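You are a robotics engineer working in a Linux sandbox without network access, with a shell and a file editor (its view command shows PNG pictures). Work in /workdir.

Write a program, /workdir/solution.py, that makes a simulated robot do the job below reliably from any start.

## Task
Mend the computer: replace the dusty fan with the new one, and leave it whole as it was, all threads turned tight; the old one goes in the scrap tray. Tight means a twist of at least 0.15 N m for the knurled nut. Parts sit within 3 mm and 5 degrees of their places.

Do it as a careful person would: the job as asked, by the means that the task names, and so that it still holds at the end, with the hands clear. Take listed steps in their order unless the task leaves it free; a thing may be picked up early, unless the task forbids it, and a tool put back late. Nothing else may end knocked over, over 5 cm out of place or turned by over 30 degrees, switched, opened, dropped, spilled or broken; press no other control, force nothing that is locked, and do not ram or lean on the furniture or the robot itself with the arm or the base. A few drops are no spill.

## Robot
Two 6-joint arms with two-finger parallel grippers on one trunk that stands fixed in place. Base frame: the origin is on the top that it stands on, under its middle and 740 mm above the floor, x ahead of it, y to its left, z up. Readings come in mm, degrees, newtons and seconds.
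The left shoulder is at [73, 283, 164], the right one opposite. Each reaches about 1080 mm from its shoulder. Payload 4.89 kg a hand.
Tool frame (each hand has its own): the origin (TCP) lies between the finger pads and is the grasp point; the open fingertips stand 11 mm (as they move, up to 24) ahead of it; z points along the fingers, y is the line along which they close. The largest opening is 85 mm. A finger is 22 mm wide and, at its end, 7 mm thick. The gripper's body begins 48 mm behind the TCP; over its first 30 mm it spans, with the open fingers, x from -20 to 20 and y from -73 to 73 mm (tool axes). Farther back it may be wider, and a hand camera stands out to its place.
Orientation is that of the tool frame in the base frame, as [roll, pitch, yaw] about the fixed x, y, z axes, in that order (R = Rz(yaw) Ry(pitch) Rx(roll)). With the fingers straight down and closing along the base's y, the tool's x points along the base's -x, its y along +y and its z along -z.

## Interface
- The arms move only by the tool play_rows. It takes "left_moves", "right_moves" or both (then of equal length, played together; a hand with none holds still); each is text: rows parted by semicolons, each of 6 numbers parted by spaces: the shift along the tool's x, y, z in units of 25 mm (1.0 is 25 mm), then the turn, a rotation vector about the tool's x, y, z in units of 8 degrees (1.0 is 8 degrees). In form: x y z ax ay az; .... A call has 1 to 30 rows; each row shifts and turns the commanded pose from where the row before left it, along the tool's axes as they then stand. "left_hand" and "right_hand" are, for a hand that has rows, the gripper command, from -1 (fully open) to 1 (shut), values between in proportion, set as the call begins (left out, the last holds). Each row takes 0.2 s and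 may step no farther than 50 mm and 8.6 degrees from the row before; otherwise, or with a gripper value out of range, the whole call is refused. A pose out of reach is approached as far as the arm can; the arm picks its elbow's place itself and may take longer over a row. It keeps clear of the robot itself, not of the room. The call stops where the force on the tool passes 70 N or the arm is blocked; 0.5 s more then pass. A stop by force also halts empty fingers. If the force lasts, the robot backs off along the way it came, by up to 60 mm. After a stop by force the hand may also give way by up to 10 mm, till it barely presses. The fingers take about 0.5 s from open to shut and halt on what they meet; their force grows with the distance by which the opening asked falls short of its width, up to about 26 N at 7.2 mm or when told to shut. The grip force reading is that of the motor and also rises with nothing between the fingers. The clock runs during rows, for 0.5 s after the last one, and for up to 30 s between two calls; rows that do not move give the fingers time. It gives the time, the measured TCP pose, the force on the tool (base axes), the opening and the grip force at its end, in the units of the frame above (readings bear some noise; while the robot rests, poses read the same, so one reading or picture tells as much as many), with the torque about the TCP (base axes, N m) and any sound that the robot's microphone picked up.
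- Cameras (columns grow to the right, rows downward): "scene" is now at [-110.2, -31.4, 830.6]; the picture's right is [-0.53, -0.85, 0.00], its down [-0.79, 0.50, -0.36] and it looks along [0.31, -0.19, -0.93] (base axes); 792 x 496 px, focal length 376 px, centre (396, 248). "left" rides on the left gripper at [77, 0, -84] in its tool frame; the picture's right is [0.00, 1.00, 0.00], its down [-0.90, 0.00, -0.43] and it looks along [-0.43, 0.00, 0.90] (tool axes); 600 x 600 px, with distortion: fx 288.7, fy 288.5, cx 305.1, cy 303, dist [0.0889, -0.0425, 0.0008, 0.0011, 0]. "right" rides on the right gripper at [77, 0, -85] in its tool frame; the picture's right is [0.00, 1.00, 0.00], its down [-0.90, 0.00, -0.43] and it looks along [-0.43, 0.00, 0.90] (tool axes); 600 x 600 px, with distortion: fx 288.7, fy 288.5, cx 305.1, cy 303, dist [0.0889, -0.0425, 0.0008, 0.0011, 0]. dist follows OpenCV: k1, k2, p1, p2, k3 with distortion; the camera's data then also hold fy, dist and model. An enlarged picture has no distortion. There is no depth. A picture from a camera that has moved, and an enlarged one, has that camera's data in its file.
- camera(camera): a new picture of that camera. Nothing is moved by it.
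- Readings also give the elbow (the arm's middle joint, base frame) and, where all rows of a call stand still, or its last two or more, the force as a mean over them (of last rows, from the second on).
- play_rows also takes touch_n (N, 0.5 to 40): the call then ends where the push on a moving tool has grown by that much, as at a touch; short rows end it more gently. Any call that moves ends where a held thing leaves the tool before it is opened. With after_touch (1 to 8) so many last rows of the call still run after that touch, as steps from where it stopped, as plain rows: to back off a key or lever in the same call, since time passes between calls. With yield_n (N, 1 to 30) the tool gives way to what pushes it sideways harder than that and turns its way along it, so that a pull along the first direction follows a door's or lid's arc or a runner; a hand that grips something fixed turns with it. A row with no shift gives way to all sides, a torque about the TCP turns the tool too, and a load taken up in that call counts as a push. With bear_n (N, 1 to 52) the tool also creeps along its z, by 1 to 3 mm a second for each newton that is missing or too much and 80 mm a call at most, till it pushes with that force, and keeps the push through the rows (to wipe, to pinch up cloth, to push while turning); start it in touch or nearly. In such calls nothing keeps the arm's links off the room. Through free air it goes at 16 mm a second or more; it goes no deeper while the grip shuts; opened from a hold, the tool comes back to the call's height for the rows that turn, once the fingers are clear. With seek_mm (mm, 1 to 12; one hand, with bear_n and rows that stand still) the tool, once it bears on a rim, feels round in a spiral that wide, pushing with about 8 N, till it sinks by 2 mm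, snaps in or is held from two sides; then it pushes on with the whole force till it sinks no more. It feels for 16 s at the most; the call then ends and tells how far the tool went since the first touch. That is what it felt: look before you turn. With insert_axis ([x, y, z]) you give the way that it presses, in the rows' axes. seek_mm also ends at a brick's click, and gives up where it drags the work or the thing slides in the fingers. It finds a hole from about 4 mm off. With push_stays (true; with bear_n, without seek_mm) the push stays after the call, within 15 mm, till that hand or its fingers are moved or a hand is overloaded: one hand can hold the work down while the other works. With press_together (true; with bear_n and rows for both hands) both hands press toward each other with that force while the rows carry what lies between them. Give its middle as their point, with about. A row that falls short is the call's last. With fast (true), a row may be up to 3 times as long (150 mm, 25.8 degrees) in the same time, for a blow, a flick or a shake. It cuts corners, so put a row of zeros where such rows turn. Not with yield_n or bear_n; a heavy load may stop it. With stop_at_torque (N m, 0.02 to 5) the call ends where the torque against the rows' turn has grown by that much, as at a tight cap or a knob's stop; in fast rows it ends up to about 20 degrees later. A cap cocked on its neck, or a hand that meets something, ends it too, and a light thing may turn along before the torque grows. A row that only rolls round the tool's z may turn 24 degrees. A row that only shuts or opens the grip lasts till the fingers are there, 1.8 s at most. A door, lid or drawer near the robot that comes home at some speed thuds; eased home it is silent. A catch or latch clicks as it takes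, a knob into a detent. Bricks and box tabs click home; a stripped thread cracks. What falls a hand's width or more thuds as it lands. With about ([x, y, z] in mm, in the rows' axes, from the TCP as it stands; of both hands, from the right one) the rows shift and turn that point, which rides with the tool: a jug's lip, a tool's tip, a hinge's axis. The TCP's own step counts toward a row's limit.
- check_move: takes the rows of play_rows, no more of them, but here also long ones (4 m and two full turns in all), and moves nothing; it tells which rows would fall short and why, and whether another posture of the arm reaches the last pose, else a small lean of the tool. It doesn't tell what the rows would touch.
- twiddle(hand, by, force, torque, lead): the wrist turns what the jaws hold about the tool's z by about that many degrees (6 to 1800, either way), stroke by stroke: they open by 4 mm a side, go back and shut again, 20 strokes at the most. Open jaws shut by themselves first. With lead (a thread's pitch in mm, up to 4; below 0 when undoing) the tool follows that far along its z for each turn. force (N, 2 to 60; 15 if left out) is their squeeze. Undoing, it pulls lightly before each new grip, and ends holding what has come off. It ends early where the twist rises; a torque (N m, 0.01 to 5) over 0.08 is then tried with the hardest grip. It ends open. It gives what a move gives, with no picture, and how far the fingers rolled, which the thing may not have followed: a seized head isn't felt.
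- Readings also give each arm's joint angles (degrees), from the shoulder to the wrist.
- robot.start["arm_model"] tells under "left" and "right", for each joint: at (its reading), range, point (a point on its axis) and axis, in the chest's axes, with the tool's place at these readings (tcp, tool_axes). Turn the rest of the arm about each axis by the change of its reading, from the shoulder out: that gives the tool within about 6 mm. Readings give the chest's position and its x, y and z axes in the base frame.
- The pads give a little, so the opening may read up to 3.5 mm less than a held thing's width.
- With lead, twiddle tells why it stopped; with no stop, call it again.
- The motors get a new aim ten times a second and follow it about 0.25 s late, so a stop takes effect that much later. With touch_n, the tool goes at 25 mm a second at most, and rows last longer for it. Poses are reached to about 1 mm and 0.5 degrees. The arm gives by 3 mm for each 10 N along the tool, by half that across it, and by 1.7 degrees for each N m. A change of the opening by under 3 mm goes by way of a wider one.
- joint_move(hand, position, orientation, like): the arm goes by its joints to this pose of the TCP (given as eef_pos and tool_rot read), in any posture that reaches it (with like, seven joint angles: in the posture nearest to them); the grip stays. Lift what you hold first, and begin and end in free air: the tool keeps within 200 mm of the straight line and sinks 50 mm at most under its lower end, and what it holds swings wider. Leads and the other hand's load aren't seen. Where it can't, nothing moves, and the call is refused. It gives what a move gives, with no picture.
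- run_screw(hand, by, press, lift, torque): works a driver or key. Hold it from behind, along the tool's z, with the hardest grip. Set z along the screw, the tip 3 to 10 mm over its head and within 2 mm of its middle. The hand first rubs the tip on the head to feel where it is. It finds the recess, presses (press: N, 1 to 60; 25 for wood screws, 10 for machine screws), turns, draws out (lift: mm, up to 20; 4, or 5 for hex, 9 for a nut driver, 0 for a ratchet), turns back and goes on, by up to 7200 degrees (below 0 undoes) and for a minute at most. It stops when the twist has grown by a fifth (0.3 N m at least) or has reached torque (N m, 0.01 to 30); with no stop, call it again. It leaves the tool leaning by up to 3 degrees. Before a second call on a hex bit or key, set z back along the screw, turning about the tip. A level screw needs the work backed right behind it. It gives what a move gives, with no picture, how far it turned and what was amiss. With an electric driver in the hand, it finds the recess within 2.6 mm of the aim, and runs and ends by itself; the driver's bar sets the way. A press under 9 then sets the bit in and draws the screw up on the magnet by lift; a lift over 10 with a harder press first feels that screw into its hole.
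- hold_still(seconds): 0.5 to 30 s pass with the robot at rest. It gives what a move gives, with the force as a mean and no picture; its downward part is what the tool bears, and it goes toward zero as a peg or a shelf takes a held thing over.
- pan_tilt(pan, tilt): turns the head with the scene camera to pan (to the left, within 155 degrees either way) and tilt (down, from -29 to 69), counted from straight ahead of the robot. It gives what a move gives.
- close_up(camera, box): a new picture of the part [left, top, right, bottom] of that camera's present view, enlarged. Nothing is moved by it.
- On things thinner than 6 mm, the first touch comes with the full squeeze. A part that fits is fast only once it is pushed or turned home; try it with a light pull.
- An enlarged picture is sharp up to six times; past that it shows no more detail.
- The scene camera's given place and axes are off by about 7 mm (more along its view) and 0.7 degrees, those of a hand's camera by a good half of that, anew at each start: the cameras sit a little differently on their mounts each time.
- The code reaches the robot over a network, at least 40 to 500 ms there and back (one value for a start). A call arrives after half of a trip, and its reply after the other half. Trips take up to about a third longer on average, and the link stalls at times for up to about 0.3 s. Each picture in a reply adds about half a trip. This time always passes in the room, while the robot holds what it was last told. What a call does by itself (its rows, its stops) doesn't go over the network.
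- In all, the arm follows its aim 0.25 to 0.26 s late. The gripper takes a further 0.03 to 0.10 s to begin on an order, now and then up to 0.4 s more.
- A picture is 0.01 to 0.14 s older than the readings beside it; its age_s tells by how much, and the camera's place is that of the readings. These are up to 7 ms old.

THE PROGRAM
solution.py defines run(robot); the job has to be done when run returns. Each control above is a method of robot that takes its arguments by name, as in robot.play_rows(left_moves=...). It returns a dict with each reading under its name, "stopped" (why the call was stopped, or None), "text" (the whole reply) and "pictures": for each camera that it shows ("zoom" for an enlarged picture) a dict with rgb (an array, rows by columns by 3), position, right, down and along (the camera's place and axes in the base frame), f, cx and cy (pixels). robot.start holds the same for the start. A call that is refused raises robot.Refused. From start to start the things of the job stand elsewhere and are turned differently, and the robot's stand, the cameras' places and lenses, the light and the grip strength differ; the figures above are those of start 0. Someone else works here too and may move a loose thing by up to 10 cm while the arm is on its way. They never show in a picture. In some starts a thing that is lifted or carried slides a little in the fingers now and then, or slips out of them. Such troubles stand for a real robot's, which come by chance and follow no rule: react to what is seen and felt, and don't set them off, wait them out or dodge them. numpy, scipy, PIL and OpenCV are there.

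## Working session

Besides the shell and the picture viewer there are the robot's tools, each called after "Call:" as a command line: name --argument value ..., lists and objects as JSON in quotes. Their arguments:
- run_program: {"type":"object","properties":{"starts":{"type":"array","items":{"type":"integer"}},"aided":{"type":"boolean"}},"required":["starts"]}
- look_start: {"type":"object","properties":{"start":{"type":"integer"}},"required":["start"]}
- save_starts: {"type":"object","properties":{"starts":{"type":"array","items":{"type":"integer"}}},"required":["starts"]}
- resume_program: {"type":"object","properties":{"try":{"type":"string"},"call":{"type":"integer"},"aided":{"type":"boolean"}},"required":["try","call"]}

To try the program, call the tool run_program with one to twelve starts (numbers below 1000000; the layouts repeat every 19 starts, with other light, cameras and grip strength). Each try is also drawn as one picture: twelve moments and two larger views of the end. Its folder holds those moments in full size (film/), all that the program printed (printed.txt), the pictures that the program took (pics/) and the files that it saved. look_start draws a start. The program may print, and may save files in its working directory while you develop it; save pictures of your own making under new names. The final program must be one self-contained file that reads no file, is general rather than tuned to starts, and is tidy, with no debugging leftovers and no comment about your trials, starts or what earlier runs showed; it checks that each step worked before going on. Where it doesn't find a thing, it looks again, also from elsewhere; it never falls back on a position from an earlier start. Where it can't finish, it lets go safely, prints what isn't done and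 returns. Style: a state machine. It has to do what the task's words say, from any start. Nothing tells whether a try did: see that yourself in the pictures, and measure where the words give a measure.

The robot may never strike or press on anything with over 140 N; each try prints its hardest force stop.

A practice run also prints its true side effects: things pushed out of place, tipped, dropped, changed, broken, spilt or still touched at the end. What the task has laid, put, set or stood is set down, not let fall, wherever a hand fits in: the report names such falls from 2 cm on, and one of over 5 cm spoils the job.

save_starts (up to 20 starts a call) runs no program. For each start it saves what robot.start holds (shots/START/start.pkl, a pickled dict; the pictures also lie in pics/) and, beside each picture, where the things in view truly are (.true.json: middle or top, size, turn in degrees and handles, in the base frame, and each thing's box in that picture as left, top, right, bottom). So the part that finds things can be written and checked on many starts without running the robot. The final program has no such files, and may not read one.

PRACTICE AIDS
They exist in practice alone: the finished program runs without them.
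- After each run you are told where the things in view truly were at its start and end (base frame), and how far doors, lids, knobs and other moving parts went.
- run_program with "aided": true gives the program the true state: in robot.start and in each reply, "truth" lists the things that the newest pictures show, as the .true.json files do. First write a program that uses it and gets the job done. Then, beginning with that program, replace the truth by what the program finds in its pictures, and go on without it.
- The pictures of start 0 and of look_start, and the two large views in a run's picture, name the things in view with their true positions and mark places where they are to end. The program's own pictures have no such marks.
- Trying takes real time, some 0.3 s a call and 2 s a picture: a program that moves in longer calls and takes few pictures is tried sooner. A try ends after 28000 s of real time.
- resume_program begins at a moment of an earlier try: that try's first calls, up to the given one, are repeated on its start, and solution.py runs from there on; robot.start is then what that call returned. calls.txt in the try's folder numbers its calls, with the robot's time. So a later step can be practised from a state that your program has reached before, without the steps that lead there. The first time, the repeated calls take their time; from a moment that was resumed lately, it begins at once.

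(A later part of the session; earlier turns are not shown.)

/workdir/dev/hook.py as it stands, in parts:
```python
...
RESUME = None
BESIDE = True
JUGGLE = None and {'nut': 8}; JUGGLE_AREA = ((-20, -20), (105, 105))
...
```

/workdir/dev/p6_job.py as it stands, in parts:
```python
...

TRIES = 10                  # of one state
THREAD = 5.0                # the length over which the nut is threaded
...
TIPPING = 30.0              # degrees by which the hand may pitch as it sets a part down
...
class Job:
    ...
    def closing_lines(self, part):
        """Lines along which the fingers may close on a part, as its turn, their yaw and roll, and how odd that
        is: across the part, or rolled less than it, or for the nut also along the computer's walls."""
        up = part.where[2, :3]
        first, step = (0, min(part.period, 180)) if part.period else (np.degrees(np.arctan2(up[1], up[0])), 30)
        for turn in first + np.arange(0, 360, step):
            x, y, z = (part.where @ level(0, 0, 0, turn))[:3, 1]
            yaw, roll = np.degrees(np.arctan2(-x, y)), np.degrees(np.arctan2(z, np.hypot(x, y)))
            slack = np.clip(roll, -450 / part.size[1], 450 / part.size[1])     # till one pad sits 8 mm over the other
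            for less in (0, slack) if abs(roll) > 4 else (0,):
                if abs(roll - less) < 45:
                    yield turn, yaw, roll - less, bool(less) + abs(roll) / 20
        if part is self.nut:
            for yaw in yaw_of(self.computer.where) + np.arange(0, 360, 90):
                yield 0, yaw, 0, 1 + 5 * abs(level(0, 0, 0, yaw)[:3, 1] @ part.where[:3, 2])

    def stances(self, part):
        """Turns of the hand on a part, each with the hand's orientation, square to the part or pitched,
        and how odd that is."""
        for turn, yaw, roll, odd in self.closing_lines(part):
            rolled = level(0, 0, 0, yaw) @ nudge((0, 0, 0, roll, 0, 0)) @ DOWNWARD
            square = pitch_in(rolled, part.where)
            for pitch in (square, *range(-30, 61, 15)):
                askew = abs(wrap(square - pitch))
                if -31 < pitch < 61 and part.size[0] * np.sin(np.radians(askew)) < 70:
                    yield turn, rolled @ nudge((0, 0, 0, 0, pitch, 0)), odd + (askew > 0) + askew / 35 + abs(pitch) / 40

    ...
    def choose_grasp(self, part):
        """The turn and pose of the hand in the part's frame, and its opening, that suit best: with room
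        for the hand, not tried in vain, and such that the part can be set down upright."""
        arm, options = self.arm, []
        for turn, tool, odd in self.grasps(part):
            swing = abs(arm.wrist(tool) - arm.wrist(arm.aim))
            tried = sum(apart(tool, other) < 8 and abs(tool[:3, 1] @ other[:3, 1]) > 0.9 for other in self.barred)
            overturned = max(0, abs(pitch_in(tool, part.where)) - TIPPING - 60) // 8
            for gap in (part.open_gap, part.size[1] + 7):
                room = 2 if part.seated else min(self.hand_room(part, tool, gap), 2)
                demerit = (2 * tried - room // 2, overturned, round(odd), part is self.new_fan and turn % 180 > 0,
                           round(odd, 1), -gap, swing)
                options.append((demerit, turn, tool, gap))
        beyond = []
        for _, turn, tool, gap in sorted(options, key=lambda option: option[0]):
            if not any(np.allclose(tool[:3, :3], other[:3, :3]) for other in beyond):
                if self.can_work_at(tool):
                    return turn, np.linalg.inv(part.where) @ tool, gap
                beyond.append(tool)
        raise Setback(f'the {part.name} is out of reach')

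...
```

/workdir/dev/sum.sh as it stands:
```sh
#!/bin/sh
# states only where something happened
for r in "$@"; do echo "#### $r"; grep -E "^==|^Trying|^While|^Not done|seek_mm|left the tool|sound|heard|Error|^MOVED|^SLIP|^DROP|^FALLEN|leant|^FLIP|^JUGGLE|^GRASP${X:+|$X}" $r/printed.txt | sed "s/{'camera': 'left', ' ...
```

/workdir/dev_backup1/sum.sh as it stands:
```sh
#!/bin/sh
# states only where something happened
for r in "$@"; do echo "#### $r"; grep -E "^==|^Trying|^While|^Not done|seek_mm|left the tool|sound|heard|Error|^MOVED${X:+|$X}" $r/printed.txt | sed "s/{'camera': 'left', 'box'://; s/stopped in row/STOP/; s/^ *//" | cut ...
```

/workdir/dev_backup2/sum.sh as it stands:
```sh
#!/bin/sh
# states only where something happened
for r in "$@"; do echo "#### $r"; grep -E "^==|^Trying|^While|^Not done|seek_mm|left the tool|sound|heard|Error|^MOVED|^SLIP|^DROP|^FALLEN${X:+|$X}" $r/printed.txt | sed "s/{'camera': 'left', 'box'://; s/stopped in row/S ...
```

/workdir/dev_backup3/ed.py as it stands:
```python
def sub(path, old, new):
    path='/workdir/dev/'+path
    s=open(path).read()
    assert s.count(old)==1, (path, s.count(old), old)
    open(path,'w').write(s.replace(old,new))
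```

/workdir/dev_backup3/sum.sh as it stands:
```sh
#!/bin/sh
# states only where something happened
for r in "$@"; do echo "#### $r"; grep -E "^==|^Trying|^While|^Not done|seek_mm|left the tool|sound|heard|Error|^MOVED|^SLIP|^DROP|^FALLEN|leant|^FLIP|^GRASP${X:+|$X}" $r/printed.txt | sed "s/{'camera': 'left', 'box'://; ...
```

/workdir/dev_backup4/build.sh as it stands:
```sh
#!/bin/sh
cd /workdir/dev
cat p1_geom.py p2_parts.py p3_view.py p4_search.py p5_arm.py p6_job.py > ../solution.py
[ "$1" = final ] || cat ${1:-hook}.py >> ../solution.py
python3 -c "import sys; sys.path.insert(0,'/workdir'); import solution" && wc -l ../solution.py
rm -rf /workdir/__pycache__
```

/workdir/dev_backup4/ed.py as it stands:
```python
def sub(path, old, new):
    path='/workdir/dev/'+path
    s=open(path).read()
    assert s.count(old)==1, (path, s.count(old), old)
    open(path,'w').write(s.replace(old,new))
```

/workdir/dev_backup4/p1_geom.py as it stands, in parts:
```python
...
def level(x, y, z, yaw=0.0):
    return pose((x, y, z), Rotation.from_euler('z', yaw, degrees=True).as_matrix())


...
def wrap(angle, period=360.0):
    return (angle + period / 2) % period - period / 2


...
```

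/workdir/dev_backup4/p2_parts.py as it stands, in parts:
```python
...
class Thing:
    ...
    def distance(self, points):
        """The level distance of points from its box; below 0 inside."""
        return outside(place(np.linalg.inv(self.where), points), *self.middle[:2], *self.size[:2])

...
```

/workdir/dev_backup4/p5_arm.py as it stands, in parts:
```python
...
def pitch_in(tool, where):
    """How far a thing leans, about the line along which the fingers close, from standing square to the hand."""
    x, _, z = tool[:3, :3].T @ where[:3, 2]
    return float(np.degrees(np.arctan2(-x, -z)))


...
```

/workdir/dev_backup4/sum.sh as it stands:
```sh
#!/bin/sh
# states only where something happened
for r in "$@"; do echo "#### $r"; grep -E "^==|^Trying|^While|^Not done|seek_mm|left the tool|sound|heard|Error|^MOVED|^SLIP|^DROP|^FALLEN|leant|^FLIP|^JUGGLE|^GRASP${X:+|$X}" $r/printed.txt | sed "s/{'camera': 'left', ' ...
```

```bash
cd /workdir/dev; python3 - <<'E'
from ed import sub
sub('p6_job.py','''                yield 0, yaw, 0, 1 + 5 * abs(level(0, 0, 0, yaw)[:3, 1] @ part.where[:3, 2])''',
'''                yield 0, yaw, 0, (-0.4 if self.barred else 1) + 5 * abs(level(0, 0, 0, yaw)[:3, 1] @ part.where[:3, 2])''')
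sub('p6_job.py','askew = abs(wrap(square - pitch))','askew = abs(wrap(square - pitch, 180))')
sub('p6_job.py','''            for pitch in (square, *range(-30, 61, 15)):''','''            for pitch in (wrap(square, 180), *range(-30, 61, 15)):''')
sub('p6_job.py','''        for the hand, not tried in vain, and such that the part can be set down upright."""
        arm, options = self.arm, []
''','''        for the hand, not tried in vain and, if it lies in the open, such that it can be set down upright."""
        arm, options = self.arm, []
        in_the_open = not self.barred and self.computer.distance(part.where[:3, 3]) > 0
''')
sub('p6_job.py','overturned = max(0, abs(pitch_in(tool, part.where)) - TIPPING - 60) // 8','overturned = in_the_open * max(0, abs(pitch_in(tool, part.where)) - TIPPING - 60) // 8')
sub('p6_job.py','TRIES = 10 ','TRIES = 12 ')
E
grep -n -A12 "def stances" p6_job.py
```

```text
318:    def stances(self, part):
319-        """Turns of the hand on a part, each with the hand's orientation, square to the part or pitched,
320-        and how odd that is."""
321-        for turn, yaw, roll, odd in self.closing_lines(part):
322-            rolled = level(0, 0, 0, yaw) @ nudge((0, 0, 0, roll, 0, 0)) @ DOWNWARD
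323-            square = pitch_in(rolled, part.where)
324-            for pitch in (wrap(square, 180), *range(-30, 61, 15)):
325-                askew = abs(wrap(square - pitch, 180))
326-                if -31 < pitch < 61 and part.size[0] * np.sin(np.radians(askew)) < 70:
327-                    yield turn, rolled @ nudge((0, 0, 0, 0, pitch, 0)), odd + (askew > 0) + askew / 35 + abs(pitch) / 40
328-
329-    def grasps(self, part):
330-        """Turns and poses of the hand on a part, each with how odd it is: the plain one, deep and in the
```

```bash
cd /workdir/dev; python3 - <<'E'
from ed import sub
sub('p6_job.py','odd + (askew > 0) + askew / 35','odd + (askew > 0.01) + askew / 35')
sub('hook.py',"BESIDE = True","BESIDE = False")
E
./build.sh
```

```text
1771 ../solution.py
```

Call:
run_program --starts '[132,133,134,135,136,137,138,139,140,141,142,143]' --aided true

```text
start 132: the program ran to its end; ended at 619 s after 347 calls; force stops 0; side effects: none; picture: runs/035_start132/film.png
truly, at the start (base frame, mm): fan middle [175.0, -98.0, 18.0], turned -97.0 degrees; air duct middle [196.0, 132.0, 46.0], turned -90.0 degrees; knurled nut middle [196.0, 100.0, 60.0], turned -90.0 degrees; dusty fan middle [196.0, 160.0, 43.0], turned -90.0 degrees; scrap tray top [191.0, -234.0, 4.0], turned -77.0 degrees; computer leaflet middle [556.0, 515.0, 133.0], turned -90.0 degrees; vice jaw middle [790.0, 200.0, 130.0], slid to -0.0 (shut 0.0, open 80.0); vice screw bar middle [790.0, 125.0, 106.0], turned to 0.0 degrees (shut 0.0, open 200.0); class computer middle [214.0, 130.0, 37.0], turned -90.0 degrees; red patch lead middle [320.0, 530.0, 2.0]; repair board middle [249.0, 70.0, 5.0], turned -90.0 degrees
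truly, at the end (base frame, mm): fan middle [194.0, 162.0, 43.0], turned -92.0 degrees; air duct middle [193.0, 134.0, 46.0], turned -92.0 degrees; knurled nut middle [192.0, 103.0, 60.0], turned 120.0 degrees; dusty fan middle [192.0, -235.0, 12.0], turned -137.0 degrees; scrap tray top [191.0, -234.0, 4.0], turned -77.0 degrees; computer leaflet middle [556.0, 515.0, 133.0], turned -90.0 degrees; red patch lead middle [320.0, 530.0, 2.0]; yellow patch lead middle [320.0, 594.0, 2.0]
truly, parts that move: vice jaw slides from 0 (shut) to 80 (open) mm: -0 at the start, -0 to -0 on the way, -0 at the end; vice screw bar turns from 0 (shut) to 200 (open) degrees: 0 at the start, 0 to 0 on the way, 0 at the end

start 133: the program ran to its end; ended at 468 s after 327 calls; force stops 0; side effects: none; picture: runs/035_start133/film.png
truly, at the start (base frame, mm): fan middle [217.0, -42.0, 18.0], turned -42.0 degrees; air duct middle [146.0, 132.0, 46.0], turned -90.0 degrees; knurled nut middle [146.0, 100.0, 60.0], turned -90.0 degrees; dusty fan middle [146.0, 160.0, 43.0], turned -90.0 degrees; scrap tray top [176.0, -221.0, 4.0], turned -94.0 degrees; computer leaflet middle [506.0, 515.0, 133.0], turned -90.0 degrees; vice jaw middle [740.0, 200.0, 130.0], slid to -0.0 (shut 0.0, open 80.0); vice screw bar middle [740.0, 125.0, 106.0], turned to 0.0 degrees (shut 0.0, open 200.0); red patch lead middle [270.0, 530.0, 2.0]; yellow patch lead middle [270.0, 594.0, 2.0]; balance pan middle [820.0, 622.0, 153.0], turned 0.0 degrees
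truly, at the end (base frame, mm): fan middle [146.0, 163.0, 43.0], turned -92.0 degrees; air duct middle [145.0, 136.0, 46.0], turned -92.0 degrees; knurled nut middle [144.0, 103.0, 60.0], turned 114.0 degrees; dusty fan middle [177.0, -226.0, 12.0], turned -154.0 degrees; scrap tray top [176.0, -221.0, 4.0], turned -94.0 degrees; computer leaflet middle [506.0, 515.0, 133.0], turned -90.0 degrees; red patch lead middle [270.0, 530.0, 2.0]
truly, parts that move: vice jaw slides from 0 (shut) to 80 (open) mm: -0 at the start, -0 to -0 on the way, -0 at the end; vice screw bar turns from 0 (shut) to 200 (open) degrees: 0 at the start, 0 to 0 on the way, 0 at the end

start 134: the program ran to its end; ended at 507 s after 314 calls; force stops 0; side effects: none; picture: runs/035_start134/film.png
truly, at the start (base frame, mm): fan middle [204.0, -62.0, 18.0], turned -9.0 degrees; air duct middle [196.0, 82.0, 46.0], turned -90.0 degrees; knurled nut middle [196.0, 50.0, 60.0], turned -90.0 degrees; dusty fan middle [196.0, 110.0, 43.0], turned -90.0 degrees; scrap tray top [171.0, -279.0, 4.0], turned -83.0 degrees; computer leaflet middle [556.0, 465.0, 133.0], turned -90.0 degrees; vice jaw middle [790.0, 149.0, 130.0], slid to -0.0 (shut 0.0, open 80.0); vice screw bar middle [790.0, 75.0, 106.0], turned to 0.0 degrees (shut 0.0, open 200.0); red patch lead middle [320.0, 480.0, 2.0]; class computer middle [214.0, 80.0, 37.0], turned -90.0 degrees; repair board middle [249.0, 20.0, 5.0], turned -90.0 degrees; yellow patch lead middle [320.0, 544.0, 2.0]
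truly, at the end (base frame, mm): fan middle [195.0, 110.0, 43.0], turned -91.0 degrees; air duct middle [195.0, 82.0, 46.0], turned -91.0 degrees; knurled nut middle [194.0, 49.0, 60.0], turned 116.0 degrees; dusty fan middle [168.0, -283.0, 12.0], turned -143.0 degrees; scrap tray top [171.0, -279.0, 4.0], turned -83.0 degrees; computer leaflet middle [556.0, 465.0, 133.0], turned -90.0 degrees; red patch lead middle [320.0, 480.0, 2.0]; yellow patch lead middle [320.0, 544.0, 2.0]; black patch lead middle [320.0, 608.0, 2.0]
truly, parts that move: vice jaw slides from 0 (shut) to 80 (open) mm: -0 at the start, -0 to -0 on the way, -0 at the end; vice screw bar turns from 0 (shut) to 200 (open) degrees: 0 at the start, 0 to 0 on the way, 0 at the end

start 135: the program ran to its end; ended at 494 s after 368 calls; force stops 0; side effects: none; picture: runs/035_start135/film.png
truly, at the start (base frame, mm): fan middle [158.0, -90.0, 18.0], turned 132.0 degrees; air duct middle [196.0, 132.0, 46.0], turned -90.0 degrees; knurled nut middle [196.0, 100.0, 60.0], turned -90.0 degrees; dusty fan middle [196.0, 160.0, 43.0], turned -90.0 degrees; scrap tray top [219.0, -237.0, 4.0], turned -97.0 degrees; computer leaflet middle [556.0, 515.0, 133.0], turned -90.0 degrees; vice jaw middle [790.0, 199.0, 130.0], slid to -0.0 (shut 0.0, open 80.0); vice screw bar middle [790.0, 125.0, 106.0], turned to 0.0 degrees (shut 0.0, open 200.0); red patch lead middle [320.0, 530.0, 2.0]; yellow patch lead middle [320.0, 594.0, 2.0]; class computer middle [214.0, 130.0, 37.0], turned -90.0 degrees
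truly, at the end (base frame, mm): fan middle [194.0, 162.0, 43.0], turned -92.0 degrees; air duct middle [194.0, 134.0, 46.0], turned -92.0 degrees; knurled nut middle [193.0, 102.0, 60.0], turned 119.0 degrees; dusty fan middle [220.0, -235.0, 12.0], turned -157.0 degrees; scrap tray top [219.0, -237.0, 4.0], turned -97.0 degrees; computer leaflet middle [556.0, 515.0, 133.0], turned -90.0 degrees; red patch lead middle [320.0, 530.0, 2.0]; yellow patch lead middle [320.0, 594.0, 2.0]
truly, parts that move: vice jaw slides from 0 (shut) to 80 (open) mm: -0 at the start, -0 to -0 on the way, -0 at the end; vice screw bar turns from 0 (shut) to 200 (open) degrees: 0 at the start, 0 to 0 on the way, 0 at the end

start 136: the program ran to its end; ended at 475 s after 314 calls; force stops 0; side effects: none; picture: runs/035_start136/film.png
truly, at the start (base frame, mm): fan middle [151.0, -183.0, 18.0], turned 59.0 degrees; air duct middle [196.0, 32.0, 46.0], turned -90.0 degrees; knurled nut middle [196.0, 0.0, 60.0], turned -90.0 degrees; dusty fan middle [196.0, 60.0, 43.0], turned -90.0 degrees; vice jaw middle [790.0, 100.0, 130.0], slid to -0.0 (shut 0.0, open 80.0); repair board middle [249.0, -30.0, 5.0], turned -90.0 degrees; vice screw bar middle [790.0, 25.0, 106.0], turned to 0.0 degrees (shut 0.0, open 200.0); class computer middle [214.0, 30.0, 37.0], turned -90.0 degrees
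truly, at the end (base frame, mm): fan middle [195.0, 61.0, 43.0], turned -91.0 degrees; air duct middle [195.0, 33.0, 46.0], turned -91.0 degrees; knurled nut middle [194.0, 1.0, 60.0], turned 114.0 degrees; dusty fan middle [184.0, -337.0, 12.0], turned 158.0 degrees; scrap tray top [183.0, -333.0, 4.0], turned -82.0 degrees; computer leaflet middle [549.0, 408.0, 133.0], turned -90.0 degrees; red patch lead middle [320.0, 430.0, 2.0]; yellow patch lead middle [320.0, 494.0, 2.0]; black patch lead middle [320.0, 558.0, 2.0]
truly, parts that move: vice jaw slides from 0 (shut) to 80 (open) mm: -0 at the start, -0 to -0 on the way, -0 at the end; vice screw bar turns from 0 (shut) to 200 (open) degrees: 0 at the start, 0 to 0 on the way, 0 at the end

start 137: the program ran to its end; ended at 709 s after 447 calls; force stops 0; side effects: none; picture: runs/035_start137/film.png
truly, at the start (base frame, mm): fan middle [267.0, -96.0, 18.0], turned -133.0 degrees; air duct middle [196.0, 132.0, 46.0], turned -90.0 degrees; knurled nut middle [196.0, 100.0, 60.0], turned -90.0 degrees; dusty fan middle [196.0, 160.0, 43.0], turned -90.0 degrees; scrap tray top [198.0, -232.0, 4.0], turned -77.0 degrees; computer leaflet middle [556.0, 515.0, 133.0], turned -90.0 degrees; vice jaw middle [790.0, 199.0, 130.0], slid to -0.0 (shut 0.0, open 80.0); vice screw bar middle [790.0, 125.0, 106.0], turned to 0.0 degrees (shut 0.0, open 200.0); red patch lead middle [320.0, 530.0, 2.0]; class computer middle [214.0, 130.0, 37.0], turned -90.0 degrees; repair board middle [249.0, 70.0, 5.0], turned -90.0 degrees
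truly, at the end (base frame, mm): fan middle [194.0, 161.0, 43.0], turned -91.0 degrees; air duct middle [194.0, 134.0, 46.0], turned -91.0 degrees; knurled nut middle [194.0, 101.0, 60.0], turned 145.0 degrees; dusty fan middle [200.0, -234.0, 12.0], turned -136.0 degrees; scrap tray top [198.0, -232.0, 4.0], turned -77.0 degrees; computer leaflet middle [556.0, 515.0, 133.0], turned -90.0 degrees; red patch lead middle [320.0, 530.0, 2.0]; yellow patch lead middle [320.0, 594.0, 2.0]
truly, parts that move: vice jaw slides from 0 (shut) to 80 (open) mm: -0 at the start, -0 to -0 on the way, -0 at the end; vice screw bar turns from 0 (shut) to 200 (open) degrees: 0 at the start, 0 to 0 on the way, 0 at the end

start 138: the program ran to its end; ended at 458 s after 312 calls; force stops 0; side effects: none; picture: runs/035_start138/film.png
truly, at the start (base frame, mm): fan middle [219.0, -97.0, 18.0], turned 5.0 degrees; air duct middle [146.0, 132.0, 46.0], turned -90.0 degrees; knurled nut middle [146.0, 100.0, 60.0], turned -90.0 degrees; dusty fan middle [146.0, 160.0, 43.0], turned -90.0 degrees; scrap tray top [151.0, -223.0, 4.0], turned -83.0 degrees; vice jaw middle [740.0, 200.0, 130.0], slid to -0.0 (shut 0.0, open 80.0); computer leaflet middle [506.0, 515.0, 133.0], turned -90.0 degrees; vice screw bar middle [740.0, 125.0, 106.0], turned to 0.0 degrees (shut 0.0, open 200.0)
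truly, at the end (base frame, mm): fan middle [145.0, 162.0, 43.0], turned -92.0 degrees; air duct middle [145.0, 134.0, 46.0], turned -92.0 degrees; knurled nut middle [143.0, 102.0, 60.0], turned 111.0 degrees; dusty fan middle [151.0, -225.0, 12.0], turned -143.0 degrees; scrap tray top [151.0, -223.0, 4.0], turned -83.0 degrees; computer leaflet middle [506.0, 515.0, 133.0], turned -90.0 degrees; red patch lead middle [270.0, 530.0, 2.0]
truly, parts that move: vice jaw slides from 0 (shut) to 80 (open) mm: -0 at the start, -0 to -0 on the way, -0 at the end; vice screw bar turns from 0 (shut) to 200 (open) degrees: 0 at the start, 0 to 0 on the way, 0 at the end

start 139: the program ran to its end; ended at 471 s after 344 calls; force stops 0; side effects: none; picture: runs/035_start139/film.png
truly, at the start (base frame, mm): fan middle [171.0, -65.0, 18.0], turned 149.0 degrees; air duct middle [196.0, 82.0, 46.0], turned -90.0 degrees; knurled nut middle [196.0, 50.0, 60.0], turned -90.0 degrees; dusty fan middle [196.0, 110.0, 43.0], turned -90.0 degrees; scrap tray top [190.0, -287.0, 4.0], turned -100.0 degrees; vice jaw middle [790.0, 149.0, 130.0], slid to -0.0 (shut 0.0, open 80.0); vice screw bar middle [790.0, 75.0, 106.0], turned to 0.0 degrees (shut 0.0, open 200.0); computer leaflet middle [544.0, 474.0, 133.0], turned -90.0 degrees
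truly, at the end (base frame, mm): fan middle [194.0, 111.0, 43.0], turned -92.0 degrees; air duct middle [194.0, 83.0, 46.0], turned -92.0 degrees; knurled nut middle [193.0, 52.0, 60.0], turned 113.0 degrees; dusty fan middle [194.0, -288.0, 12.0], turned -159.0 degrees; scrap tray top [190.0, -287.0, 4.0], turned -100.0 degrees; computer leaflet middle [544.0, 474.0, 133.0], turned -90.0 degrees; red patch lead middle [320.0, 480.0, 2.0]; yellow patch lead middle [320.0, 544.0, 2.0]; black patch lead middle [320.0, 608.0, 2.0]
truly, parts that move: vice jaw slides from 0 (shut) to 80 (open) mm: -0 at the start, -0 to -0 on the way, -0 at the end; vice screw bar turns from 0 (shut) to 200 (open) degrees: 0 at the start, 0 to 0 on the way, 0 at the end

start 140: the program ran to its end; ended at 440 s after 323 calls; force stops 0; side effects: none; picture: runs/035_start140/film.png
truly, at the start (base frame, mm): fan middle [240.0, -27.0, 18.0], turned -9.0 degrees; air duct middle [196.0, 132.0, 46.0], turned -90.0 degrees; knurled nut middle [196.0, 100.0, 60.0], turned -90.0 degrees; dusty fan middle [196.0, 160.0, 43.0], turned -90.0 degrees; scrap tray top [194.0, -225.0, 4.0], turned -91.0 degrees; computer leaflet middle [556.0, 515.0, 133.0], turned -90.0 degrees; vice jaw middle [790.0, 199.0, 130.0], slid to -0.0 (shut 0.0, open 80.0); vice screw bar middle [790.0, 125.0, 106.0], turned to 0.0 degrees (shut 0.0, open 200.0); lab balance tare button middle [930.0, 501.0, 121.0], slid to -0.0 (shut 0.0, open 2.0); balance pan middle [870.0, 621.0, 153.0], turned 0.0 degrees; red patch lead middle [320.0, 530.0, 2.0]
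truly, at the end (base frame, mm): fan middle [195.0, 161.0, 43.0], turned -91.0 degrees; air duct middle [195.0, 134.0, 46.0], turned -91.0 degrees; knurled nut middle [194.0, 101.0, 60.0], turned 119.0 degrees; dusty fan middle [193.0, -229.0, 12.0], turned -151.0 degrees; scrap tray top [194.0, -225.0, 4.0], turned -91.0 degrees; computer leaflet middle [556.0, 515.0, 133.0], turned -90.0 degrees; red patch lead middle [320.0, 530.0, 2.0]; yellow patch lead middle [320.0, 594.0, 2.0]
truly, parts that move: vice jaw slides from 0 (shut) to 80 (open) mm: -0 at the start, -0 to -0 on the way, -0 at the end; vice screw bar turns from 0 (shut) to 200 (open) degrees: 0 at the start, 0 to 0 on the way, 0 at the end; lab balance tare button slides from 0 (shut) to 2 (open) mm: -0 at the start, -0 to -0 on the way, -0 at the end

start 141: the program ran to its end; ended at 494 s after 349 calls; force stops 0; side effects: none; picture: runs/035_start141/film.png
truly, at the start (base frame, mm): fan middle [244.0, -111.0, 18.0], turned 135.0 degrees; air duct middle [196.0, 132.0, 46.0], turned -90.0 degrees; knurled nut middle [196.0, 100.0, 60.0], turned -90.0 degrees; dusty fan middle [196.0, 160.0, 43.0], turned -90.0 degrees; scrap tray top [193.0, -222.0, 4.0], turned -90.0 degrees; computer leaflet middle [547.0, 530.0, 133.0], turned -90.0 degrees; vice jaw middle [790.0, 200.0, 130.0], slid to -0.0 (shut 0.0, open 80.0); vice screw bar middle [790.0, 125.0, 106.0], turned to 0.0 degrees (shut 0.0, open 200.0)
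truly, at the end (base frame, mm): fan middle [192.0, 163.0, 43.0], turned -91.0 degrees; air duct middle [192.0, 136.0, 46.0], turned -91.0 degrees; knurled nut middle [190.0, 103.0, 60.0], turned 123.0 degrees; dusty fan middle [191.0, -221.0, 12.0], turned -150.0 degrees; scrap tray top [193.0, -222.0, 4.0], turned -90.0 degrees; computer leaflet middle [547.0, 530.0, 133.0], turned -90.0 degrees; red patch lead middle [320.0, 530.0, 2.0]; yellow patch lead middle [320.0, 594.0, 2.0]
truly, parts that move: vice jaw slides from 0 (shut) to 80 (open) mm: -0 at the start, -0 to -0 on the way, -0 at the end; vice screw bar turns from 0 (shut) to 200 (open) degrees: 0 at the start, 0 to 0 on the way, 0 at the end

start 142: the program ran to its end; ended at 494 s after 333 calls; force stops 0; side effects: none; picture: runs/035_start142/film.png
truly, at the start (base frame, mm): fan middle [246.0, -76.0, 18.0], turned 154.0 degrees; air duct middle [246.0, 132.0, 46.0], turned -90.0 degrees; knurled nut middle [246.0, 100.0, 60.0], turned -90.0 degrees; dusty fan middle [246.0, 160.0, 43.0], turned -90.0 degrees; scrap tray top [266.0, -231.0, 4.0], turned -90.0 degrees; computer leaflet middle [606.0, 515.0, 133.0], turned -90.0 degrees; vice screw bar middle [840.0, 124.0, 106.0], turned to 0.0 degrees (shut 0.0, open 200.0); vice jaw middle [840.0, 199.0, 130.0], slid to -0.0 (shut 0.0, open 80.0); balance pan middle [920.0, 621.0, 153.0], turned 0.0 degrees; lab balance tare button middle [980.0, 501.0, 121.0], slid to -0.0 (shut 0.0, open 2.0); red patch lead middle [370.0, 530.0, 2.0]
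truly, at the end (base frame, mm): fan middle [245.0, 161.0, 43.0], turned -91.0 degrees; air duct middle [244.0, 135.0, 46.0], turned -92.0 degrees; knurled nut middle [244.0, 102.0, 60.0], turned 127.0 degrees; dusty fan middle [264.0, -236.0, 12.0], turned -150.0 degrees; scrap tray top [266.0, -231.0, 4.0], turned -90.0 degrees; computer leaflet middle [606.0, 515.0, 133.0], turned -90.0 degrees; red patch lead middle [370.0, 530.0, 2.0]; yellow patch lead middle [370.0, 594.0, 2.0]
truly, parts that move: vice screw bar turns from 0 (shut) to 200 (open) degrees: 0 at the start, 0 to 0 on the way, 0 at the end; vice jaw slides from 0 (shut) to 80 (open) mm: -0 at the start, -0 to -0 on the way, -0 at the end; lab balance tare button slides from 0 (shut) to 2 (open) mm: -0 at the start, -0 to -0 on the way, -0 at the end

start 143: the program ran to its end; ended at 605 s after 346 calls; force stops 0; side effects: none; picture: runs/035_start143/film.png
truly, at the start (base frame, mm): fan middle [273.0, -14.0, 18.0], turned -41.0 degrees; air duct middle [196.0, 132.0, 46.0], turned -90.0 degrees; knurled nut middle [196.0, 100.0, 60.0], turned -90.0 degrees; dusty fan middle [196.0, 160.0, 43.0], turned -90.0 degrees; scrap tray top [159.0, -236.0, 4.0], turned -98.0 degrees; computer leaflet middle [549.0, 523.0, 133.0], turned -91.0 degrees; vice jaw middle [790.0, 199.0, 130.0], slid to -0.0 (shut 0.0, open 80.0); vice screw bar middle [790.0, 125.0, 106.0], turned to 0.0 degrees (shut 0.0, open 200.0); red patch lead middle [320.0, 530.0, 2.0]
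truly, at the end (base frame, mm): fan middle [195.0, 163.0, 43.0], turned -92.0 degrees; air duct middle [194.0, 134.0, 46.0], turned -91.0 degrees; knurled nut middle [193.0, 102.0, 60.0], turned 116.0 degrees; dusty fan middle [156.0, -237.0, 12.0], turned -158.0 degrees; scrap tray top [159.0, -236.0, 4.0], turned -98.0 degrees; computer leaflet middle [549.0, 523.0, 133.0], turned -91.0 degrees; red patch lead middle [320.0, 530.0, 2.0]; yellow patch lead middle [320.0, 594.0, 2.0]
truly, parts that move: vice jaw slides from 0 (shut) to 80 (open) mm: -0 at the start, -0 to -0 on the way, -0 at the end; vice screw bar turns from 0 (shut) to 200 (open) degrees: 0 at the start, 0 to 0 on the way, 0 at the end
```

```bash
cd /workdir; W=150 N=40 dev/sum.sh runs/035_start*; grep -c "The fan is replaced" runs/035_start*/printed.txt | grep -v ":1"; grep -h "^SLIP" runs/035*/printed.txt; grep -h "see duct\|see dusty" runs/035*/printed.txt | grep -o "see [a-z ]* [okNO]*:.*share [0-9.]*" | awk '{print $2,$NF}' | sort | uniq -c | head -40; sed -n '/== TIGHTEN/,/== INSPECT/p' runs/035_start133/printed.txt | cut -c1-260
```

```text
#### runs/035_start132
#### runs/035_start133
FIT_DUCT: #192 t=306 rows3 {'bear_n': 8, 'seek_mm': 4} -> [145.4, 134.2, 60.9] [180.0, 0.4, 89.0] F[0.2, 0.6, 0.4] Tz0.01 gap 56.7 j6 -45 ['the left tool went s
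#### runs/035_start134
#### runs/035_start135
#### runs/035_start136
#### runs/035_start137
FIT_DUCT: #177 t=308 rows26  -> [249.2, 108.4, 87.5] [179.7, -0.3, -90.5] F[-0.6, 1.3, -0.1] Tz0.04 gap 0.0 j6 126 ['STOP 23 (left hand): the held thing left th
FIT_DUCT: FALLEN duct [303.2  85.4  30. ] yaw -98.0 tilt 28.8 0.96 | true ([303.0, 85.0, 30.0], -98.0, 28) [ 46.9 108.8 -22.9] 13s
FIT_DUCT: GRASP duct tilt 29 turn 0 gap 72 held pitch 0 hand tilt 21 at [ 0.  -1.9  8.4] room 7.6 2s
FIT_DUCT: #210 t=380 rows11  -> [230.1, 118.9, 92.2] [173.7, 0.4, -92.9] F[-0.7, -0.3, 0.9] Tz-0.01 gap 0.0 j6 122 ['STOP 9 (left hand): the held thing left the
FIT_DUCT: FALLEN duct [268.8 100.9  34.9] yaw -94.7 tilt 6.4 0.97 | true ([269.0, 101.0, 35.0], -95.0, 6) [ 31.4  74.5 -17.8] 11s
FIT_DUCT: GRASP duct tilt 6 turn 0 gap 64 held pitch 0 hand tilt 6 at [-0.4  0.1 12.5] room 4.4 1s
FIT_DUCT: #239 t=443 rows17  -> [450.5, 15.3, 58.0] [-179.9, 0.4, -95.1] F[-0.8, -0.2, -0.2] Tz0.00 gap 0.2 j6 117 ['STOP 17 (left hand): the held thing left th
FIT_DUCT: FALLEN duct [397.   34.8  12.3] yaw -100.8 tilt 10.2 0.89 | true ([397.0, 35.0, 12.0], -101.0, 11) [ 95.5 203.3 -41. ] 10s
FIT_DUCT: GRASP duct tilt 10 turn 0 gap 72 held pitch -0 hand tilt 10 at [-0.  -0.2  9.4] room 5.3 1s
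#### runs/035_start138
#### runs/035_start139
#### runs/035_start140
#### runs/035_start141
FIT_FAN: #175 t=286 rows3 {'bear_n': 8, 'seek_mm': 4} -> [193.0, 161.6, 59.3] [-179.8, -0.4, -90.3] F[2.4, -0.5, 0.7] Tz0.02 gap 49.6 j6 125 ['the left tool we
FIT_DUCT: #203 t=326 rows3 {'bear_n': 8, 'seek_mm': 4} -> [191.9, 134.6, 61.4] [-179.7, 0.0, -90.5] F[-0.6, 0.7, 0.3] Tz-0.04 gap 56.6 j6 130 ['the left tool we
#### runs/035_start142
FIT_DUCT: #200 t=328 rows3 {'bear_n': 8, 'seek_mm': 4} -> [244.0, 134.5, 64.4] [-179.9, 0.8, -91.4] F[1.1, -1.7, 0.3] Tz0.02 gap 56.7 j6 123 ['the left tool wen
#### runs/035_start143
FIT_NUT: #227 t=437 rows3 {'bear_n': 8, 'seek_mm': 4} -> [194.1, 101.6, 85.7] [-179.8, 0.4, 100.8] F[0.6, 0.1, 0.2] Tz0.02 gap 24.7 j6 -35 ['the left tool went
SLIP duct top at [ 45.7 103.5   2.4] held 6.7 s {}
SLIP duct top at [36.5 87.1  9.9] held 6.0 s {}
SLIP duct top at [ 90.4 206.   -4. ] held 7.9 s {}
      2 duct 0.88
      5 duct 0.89
      6 duct 0.90
      6 duct 0.91
      5 duct 0.92
     11 duct 0.93
      8 duct 0.94
     18 duct 0.95
     19 duct 0.96
     26 duct 0.97
     14 duct 0.98
     21 duct 0.99
      1 dusty 0.92
      1 dusty 0.94
      2 dusty 0.95
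      2 dusty 0.97
     35 dusty 0.98
     24 dusty 0.99
      9 dusty 1.00
== TIGHTEN after call 271 t=432
      #272 t=433 rows3 {'left_hand': 0.0117647058823529} -> [144.7, 102.0, 80.7] [180.0, -0.1, -80.7] F[1.0, 0.5, 0.6] Tz0.00 gap 42.1 j6 150 
      #273 t=434 rows4  -> [144.6, 102.0, 80.6] [-179.9, -0.1, -170.8] F[0.6, 0.2, 0.4] Tz0.02 gap 42.1 j6 60 
      #274 close_up {'camera': 'left', 'box': [175, 115, 600, 540]}
    see computer ok: [145.2 134.4  52.8] yaw -91.5 tilt 0.0 share 0.97 n 193 | true [163.0, 132.0, 37.0] -91.0 tilt 0
    see nut ok: [144.3 102.   66.8] yaw -91.5 tilt 0.0 share 0.95 n 78 | true [144.0, 102.0, 60.0] -156.0 tilt 0
      #275 t=436 rows3 {'left_hand': 1.0} -> [144.5, 102.1, 80.6] [-179.9, -0.1, -170.6] F[-0.5, 0.3, -0.1] Tz-0.02 gap 24.0 j6 60 
      #276 t=443 rows30 {'stop_at_torque': 0.25} -> [144.5, 102.4, 80.7] [-179.9, 0.1, 103.0] F[0.3, 0.0, -1.0] Tz-0.02 gap 24.7 j6 -26 ['stopped in row 23 (left hand): the torque grew by the amount asked; the commanded pose is now the measured one']
      #277 t=444 rows3 {'left_hand': 0.0117647058823529} -> [144.5, 102.3, 80.6] [-179.9, 0.1, 103.1] F[-0.4, 0.2, -0.8] Tz-0.02 gap 42.5 j6 -26 
      #278 t=446 rows4  -> [144.4, 102.4, 80.4] [179.9, -0.2, -170.8] F[0.1, 1.2, -0.6] Tz-0.01 gap 42.5 j6 60 
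      #279 close_up {'camera': 'left', 'box': [173, 114, 600, 541]}
    see computer ok: [145.3 135.   52.8] yaw -91.7 tilt 0.0 share 0.97 n 193 | true [163.0, 132.0, 37.0] -91.0 tilt 0
    see nut ok: [144.4 102.6  66.6] yaw -91.7 tilt 0.0 share 0.94 n 78 | true [144.0, 103.0, 60.0] 120.0 tilt 0
      #280 t=448 rows3 {'left_hand': 1.0} -> [144.0, 102.8, 80.6] [179.9, -0.2, -170.9] F[-1.3, 2.3, 1.9] Tz0.09 gap 24.3 j6 60 
      #281 t=449 rows30 {'stop_at_torque': 0.2} -> [144.3, 102.8, 80.6] [179.8, -0.3, -174.9] F[0.2, 0.6, 1.1] Tz0.06 gap 24.3 j6 56 ['stopped in row 3 (left hand): the torque grew by the amount asked; the commanded pose is now the measured one']
      #282 t=450 rows3 {'left_hand': 0.0117647058823529} -> [144.3, 102.8, 80.6] [179.8, -0.4, -174.9] F[-0.2, -0.6, -0.1] Tz0.03 gap 42.3 j6 56 
      #283 t=451 rows1  -> [144.3, 102.8, 80.5] [179.8, -0.4, -171.0] F[0.8, 0.0, 0.3] Tz-0.02 gap 42.3 j6 60 
      #284 close_up {'camera': 'left', 'box': [173, 115, 600, 542]}
    see computer ok: [145.1 135.2  52.9] yaw -91.9 tilt 0.0 share 0.97 n 194 | true [163.0, 132.0, 37.0] -92.0 tilt 0
    see nut ok: [144.  102.8  66.7] yaw -91.9 tilt 0.0 share 0.96 n 78 | true [144.0, 103.0, 60.0] 114.0 tilt 0
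== INSPECT after call 284 t=451
```

```bash
cd /workdir; sed -n 280,288p runs/035_start133/calls.txt | cut -c1-120; cat > solution.py <<'E'
def run(robot):
    def yaw():
        r = robot.camera(camera='left')
        t = {t['name']: t for t in r['truth']}
        return t['knurled nut']['yaw'], t['class computer']['yaw'] if 'class computer' in t else None
    print('before', yaw(), robot.hold_still(seconds=1)['left_ft_torque'])
    r = robot.play_rows(left_moves='0 0 0 0 0 0; 0 0 0 0 0 0; 0 0 0 0 0 0', left_hand=1)
    for k in range(14):
        r = robot.play_rows(left_moves='0 0 0 0 0 0.05; 0 0 0 0 0 0; 0 0 0 0 0 0; 0 0 0 0 0 0')
        tz = [robot.hold_still(seconds=0.5)['left_ft_torque'][2] for _ in range(4)]
        print(k, r['left_tool_rot'][2], 'Tz %.3f' % (sum(tz) / 4), yaw(), r['stopped'])
    robot.play_rows(left_moves='0 0 0 0 0 0; 0 0 0 0 0 0; 0 0 0 0 0 0', left_hand=0)
E
```

```text
280 401.0 s play_rows
281 402.4 s play_rows
282 405.9 s play_rows
283 406.0 s close_up
284 407.2 s play_rows
285 408.6 s play_rows
286 412.2 s play_rows
287 413.7 s play_rows
288 416.9 s play_rows
```

Call:
resume_program --try "runs/035_start133" --call 284 --aided true

```text
start 133: the program ran to its end; ended at 498 s after 88 calls; force stops 0; side effects: none; picture: runs/036_start133/film.png
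truly, at the start (base frame, mm): fan middle [217.0, -42.0, 18.0], turned -42.0 degrees; air duct middle [146.0, 132.0, 46.0], turned -90.0 degrees; knurled nut middle [146.0, 100.0, 60.0], turned -90.0 degrees; dusty fan middle [146.0, 160.0, 43.0], turned -90.0 degrees; scrap tray top [176.0, -221.0, 4.0], turned -94.0 degrees; computer leaflet middle [506.0, 515.0, 133.0], turned -90.0 degrees; vice jaw middle [740.0, 200.0, 130.0], slid to -0.0 (shut 0.0, open 80.0); vice screw bar middle [740.0, 125.0, 106.0], turned to 0.0 degrees (shut 0.0, open 200.0); red patch lead middle [270.0, 530.0, 2.0]; yellow patch lead middle [270.0, 594.0, 2.0]; balance pan middle [820.0, 622.0, 153.0], turned 0.0 degrees
truly, at the end (base frame, mm): fan middle [146.0, 162.0, 43.0], turned -91.0 degrees; air duct middle [145.0, 135.0, 46.0], turned -91.0 degrees; knurled nut middle [145.0, 102.0, 62.0], turned 79.0 degrees; dusty fan middle [177.0, -226.0, 12.0], turned -154.0 degrees; scrap tray top [176.0, -221.0, 4.0], turned -94.0 degrees; class computer middle [163.0, 132.0, 37.0], turned -91.0 degrees; repair board middle [199.0, 70.0, 5.0], turned -90.0 degrees; scrap tray middle [176.0, -221.0, 13.0], turned -94.0 degrees
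truly, parts that move: vice jaw slides from 0 (shut) to 80 (open) mm: -0 at the start, -0 to -0 on the way, -0 at the end; vice screw bar turns from 0 (shut) to 200 (open) degrees: 0 at the start, 0 to 0 on the way, 0 at the end
before (85.0, -91.0) [-0.02, 0.02, 0.02]
0 -81.3 Tz 0.013 (84.0, -91.0) None
1 -81.9 Tz -0.003 (84.0, -91.0) None
2 -82.3 Tz 0.022 (83.0, -91.0) None
3 -82.4 Tz -0.008 (83.0, -91.0) None
4 -82.8 Tz -0.005 (83.0, -91.0) None
5 -83.3 Tz 0.010 (82.0, -91.0) None
6 -83.8 Tz 0.008 (82.0, -91.0) None
7 -84.3 Tz -0.000 (81.0, -91.0) None
8 -84.3 Tz 0.003 (81.0, -91.0) None
9 -84.8 Tz 0.035 (81.0, -91.0) None
10 -85.3 Tz -0.010 (80.0, -91.0) None
11 -85.8 Tz 0.002 (80.0, -91.0) None
12 -86.2 Tz 0.025 (79.0, -91.0) None
13 -86.7 Tz 0.028 (79.0, -91.0) None
```

```bash
cd /workdir; awk '$2>440 && $2<456' runs/035_start133/calls.txt; head -3 solution.py
```

```text
303 443.0 s play_rows
304 444.4 s play_rows
305 445.9 s play_rows
306 446.0 s close_up
307 447.6 s play_rows
308 448.7 s play_rows
309 450.1 s play_rows
310 451.0 s play_rows
311 451.1 s close_up
312 451.4 s check_move
313 455.0 s play_rows
314 455.1 s close_up
315 455.4 s check_move
def run(robot):
    def yaw():
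        r = robot.camera(camera='left')
```

Call:
resume_program --try "runs/035_start133" --call 311 --aided true

```text
start 133: the program ran to its end; ended at 542 s after 88 calls; force stops 0; side effects: none; picture: runs/037_start133/film.png
truly, at the start (base frame, mm): fan middle [217.0, -42.0, 18.0], turned -42.0 degrees; air duct middle [146.0, 132.0, 46.0], turned -90.0 degrees; knurled nut middle [146.0, 100.0, 60.0], turned -90.0 degrees; dusty fan middle [146.0, 160.0, 43.0], turned -90.0 degrees; scrap tray top [176.0, -221.0, 4.0], turned -94.0 degrees; computer leaflet middle [506.0, 515.0, 133.0], turned -90.0 degrees; vice jaw middle [740.0, 200.0, 130.0], slid to -0.0 (shut 0.0, open 80.0); vice screw bar middle [740.0, 125.0, 106.0], turned to 0.0 degrees (shut 0.0, open 200.0); red patch lead middle [270.0, 530.0, 2.0]; yellow patch lead middle [270.0, 594.0, 2.0]; balance pan middle [820.0, 622.0, 153.0], turned 0.0 degrees
truly, at the end (base frame, mm): fan middle [146.0, 163.0, 43.0], turned -92.0 degrees; air duct middle [145.0, 135.0, 46.0], turned -92.0 degrees; knurled nut middle [144.0, 103.0, 60.0], turned 110.0 degrees; dusty fan middle [177.0, -226.0, 12.0], turned -154.0 degrees; scrap tray top [176.0, -221.0, 4.0], turned -94.0 degrees; class computer middle [163.0, 132.0, 37.0], turned -92.0 degrees; repair board middle [199.0, 70.0, 5.0], turned -90.0 degrees; scrap tray middle [176.0, -221.0, 13.0], turned -94.0 degrees
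truly, parts that move: vice jaw slides from 0 (shut) to 80 (open) mm: -0 at the start, -0 to -0 on the way, -0 at the end; vice screw bar turns from 0 (shut) to 200 (open) degrees: 0 at the start, 0 to 0 on the way, 0 at the end
before (114.0, -92.0) [-0.02, 0.02, 0.02]
0 -171.4 Tz 0.013 (114.0, -92.0) None
1 -171.5 Tz -0.033 (114.0, -92.0) None
2 -172.0 Tz 0.005 (114.0, -92.0) None
3 -172.5 Tz 0.035 (113.0, -92.0) None
4 -172.9 Tz 0.077 (113.0, -92.0) None
5 -173.3 Tz 0.058 (113.0, -92.0) None
6 -173.7 Tz 0.058 (113.0, -92.0) None
7 -174.1 Tz 0.048 (112.0, -92.0) None
8 -174.5 Tz 0.077 (112.0, -92.0) None
9 -174.8 Tz 0.077 (112.0, -92.0) None
10 -175.3 Tz 0.072 (111.0, -92.0) None
11 -175.6 Tz 0.070 (111.0, -92.0) None
12 -176.0 Tz 0.043 (111.0, -92.0) None
13 -176.4 Tz 0.070 (110.0, -92.0) None
```

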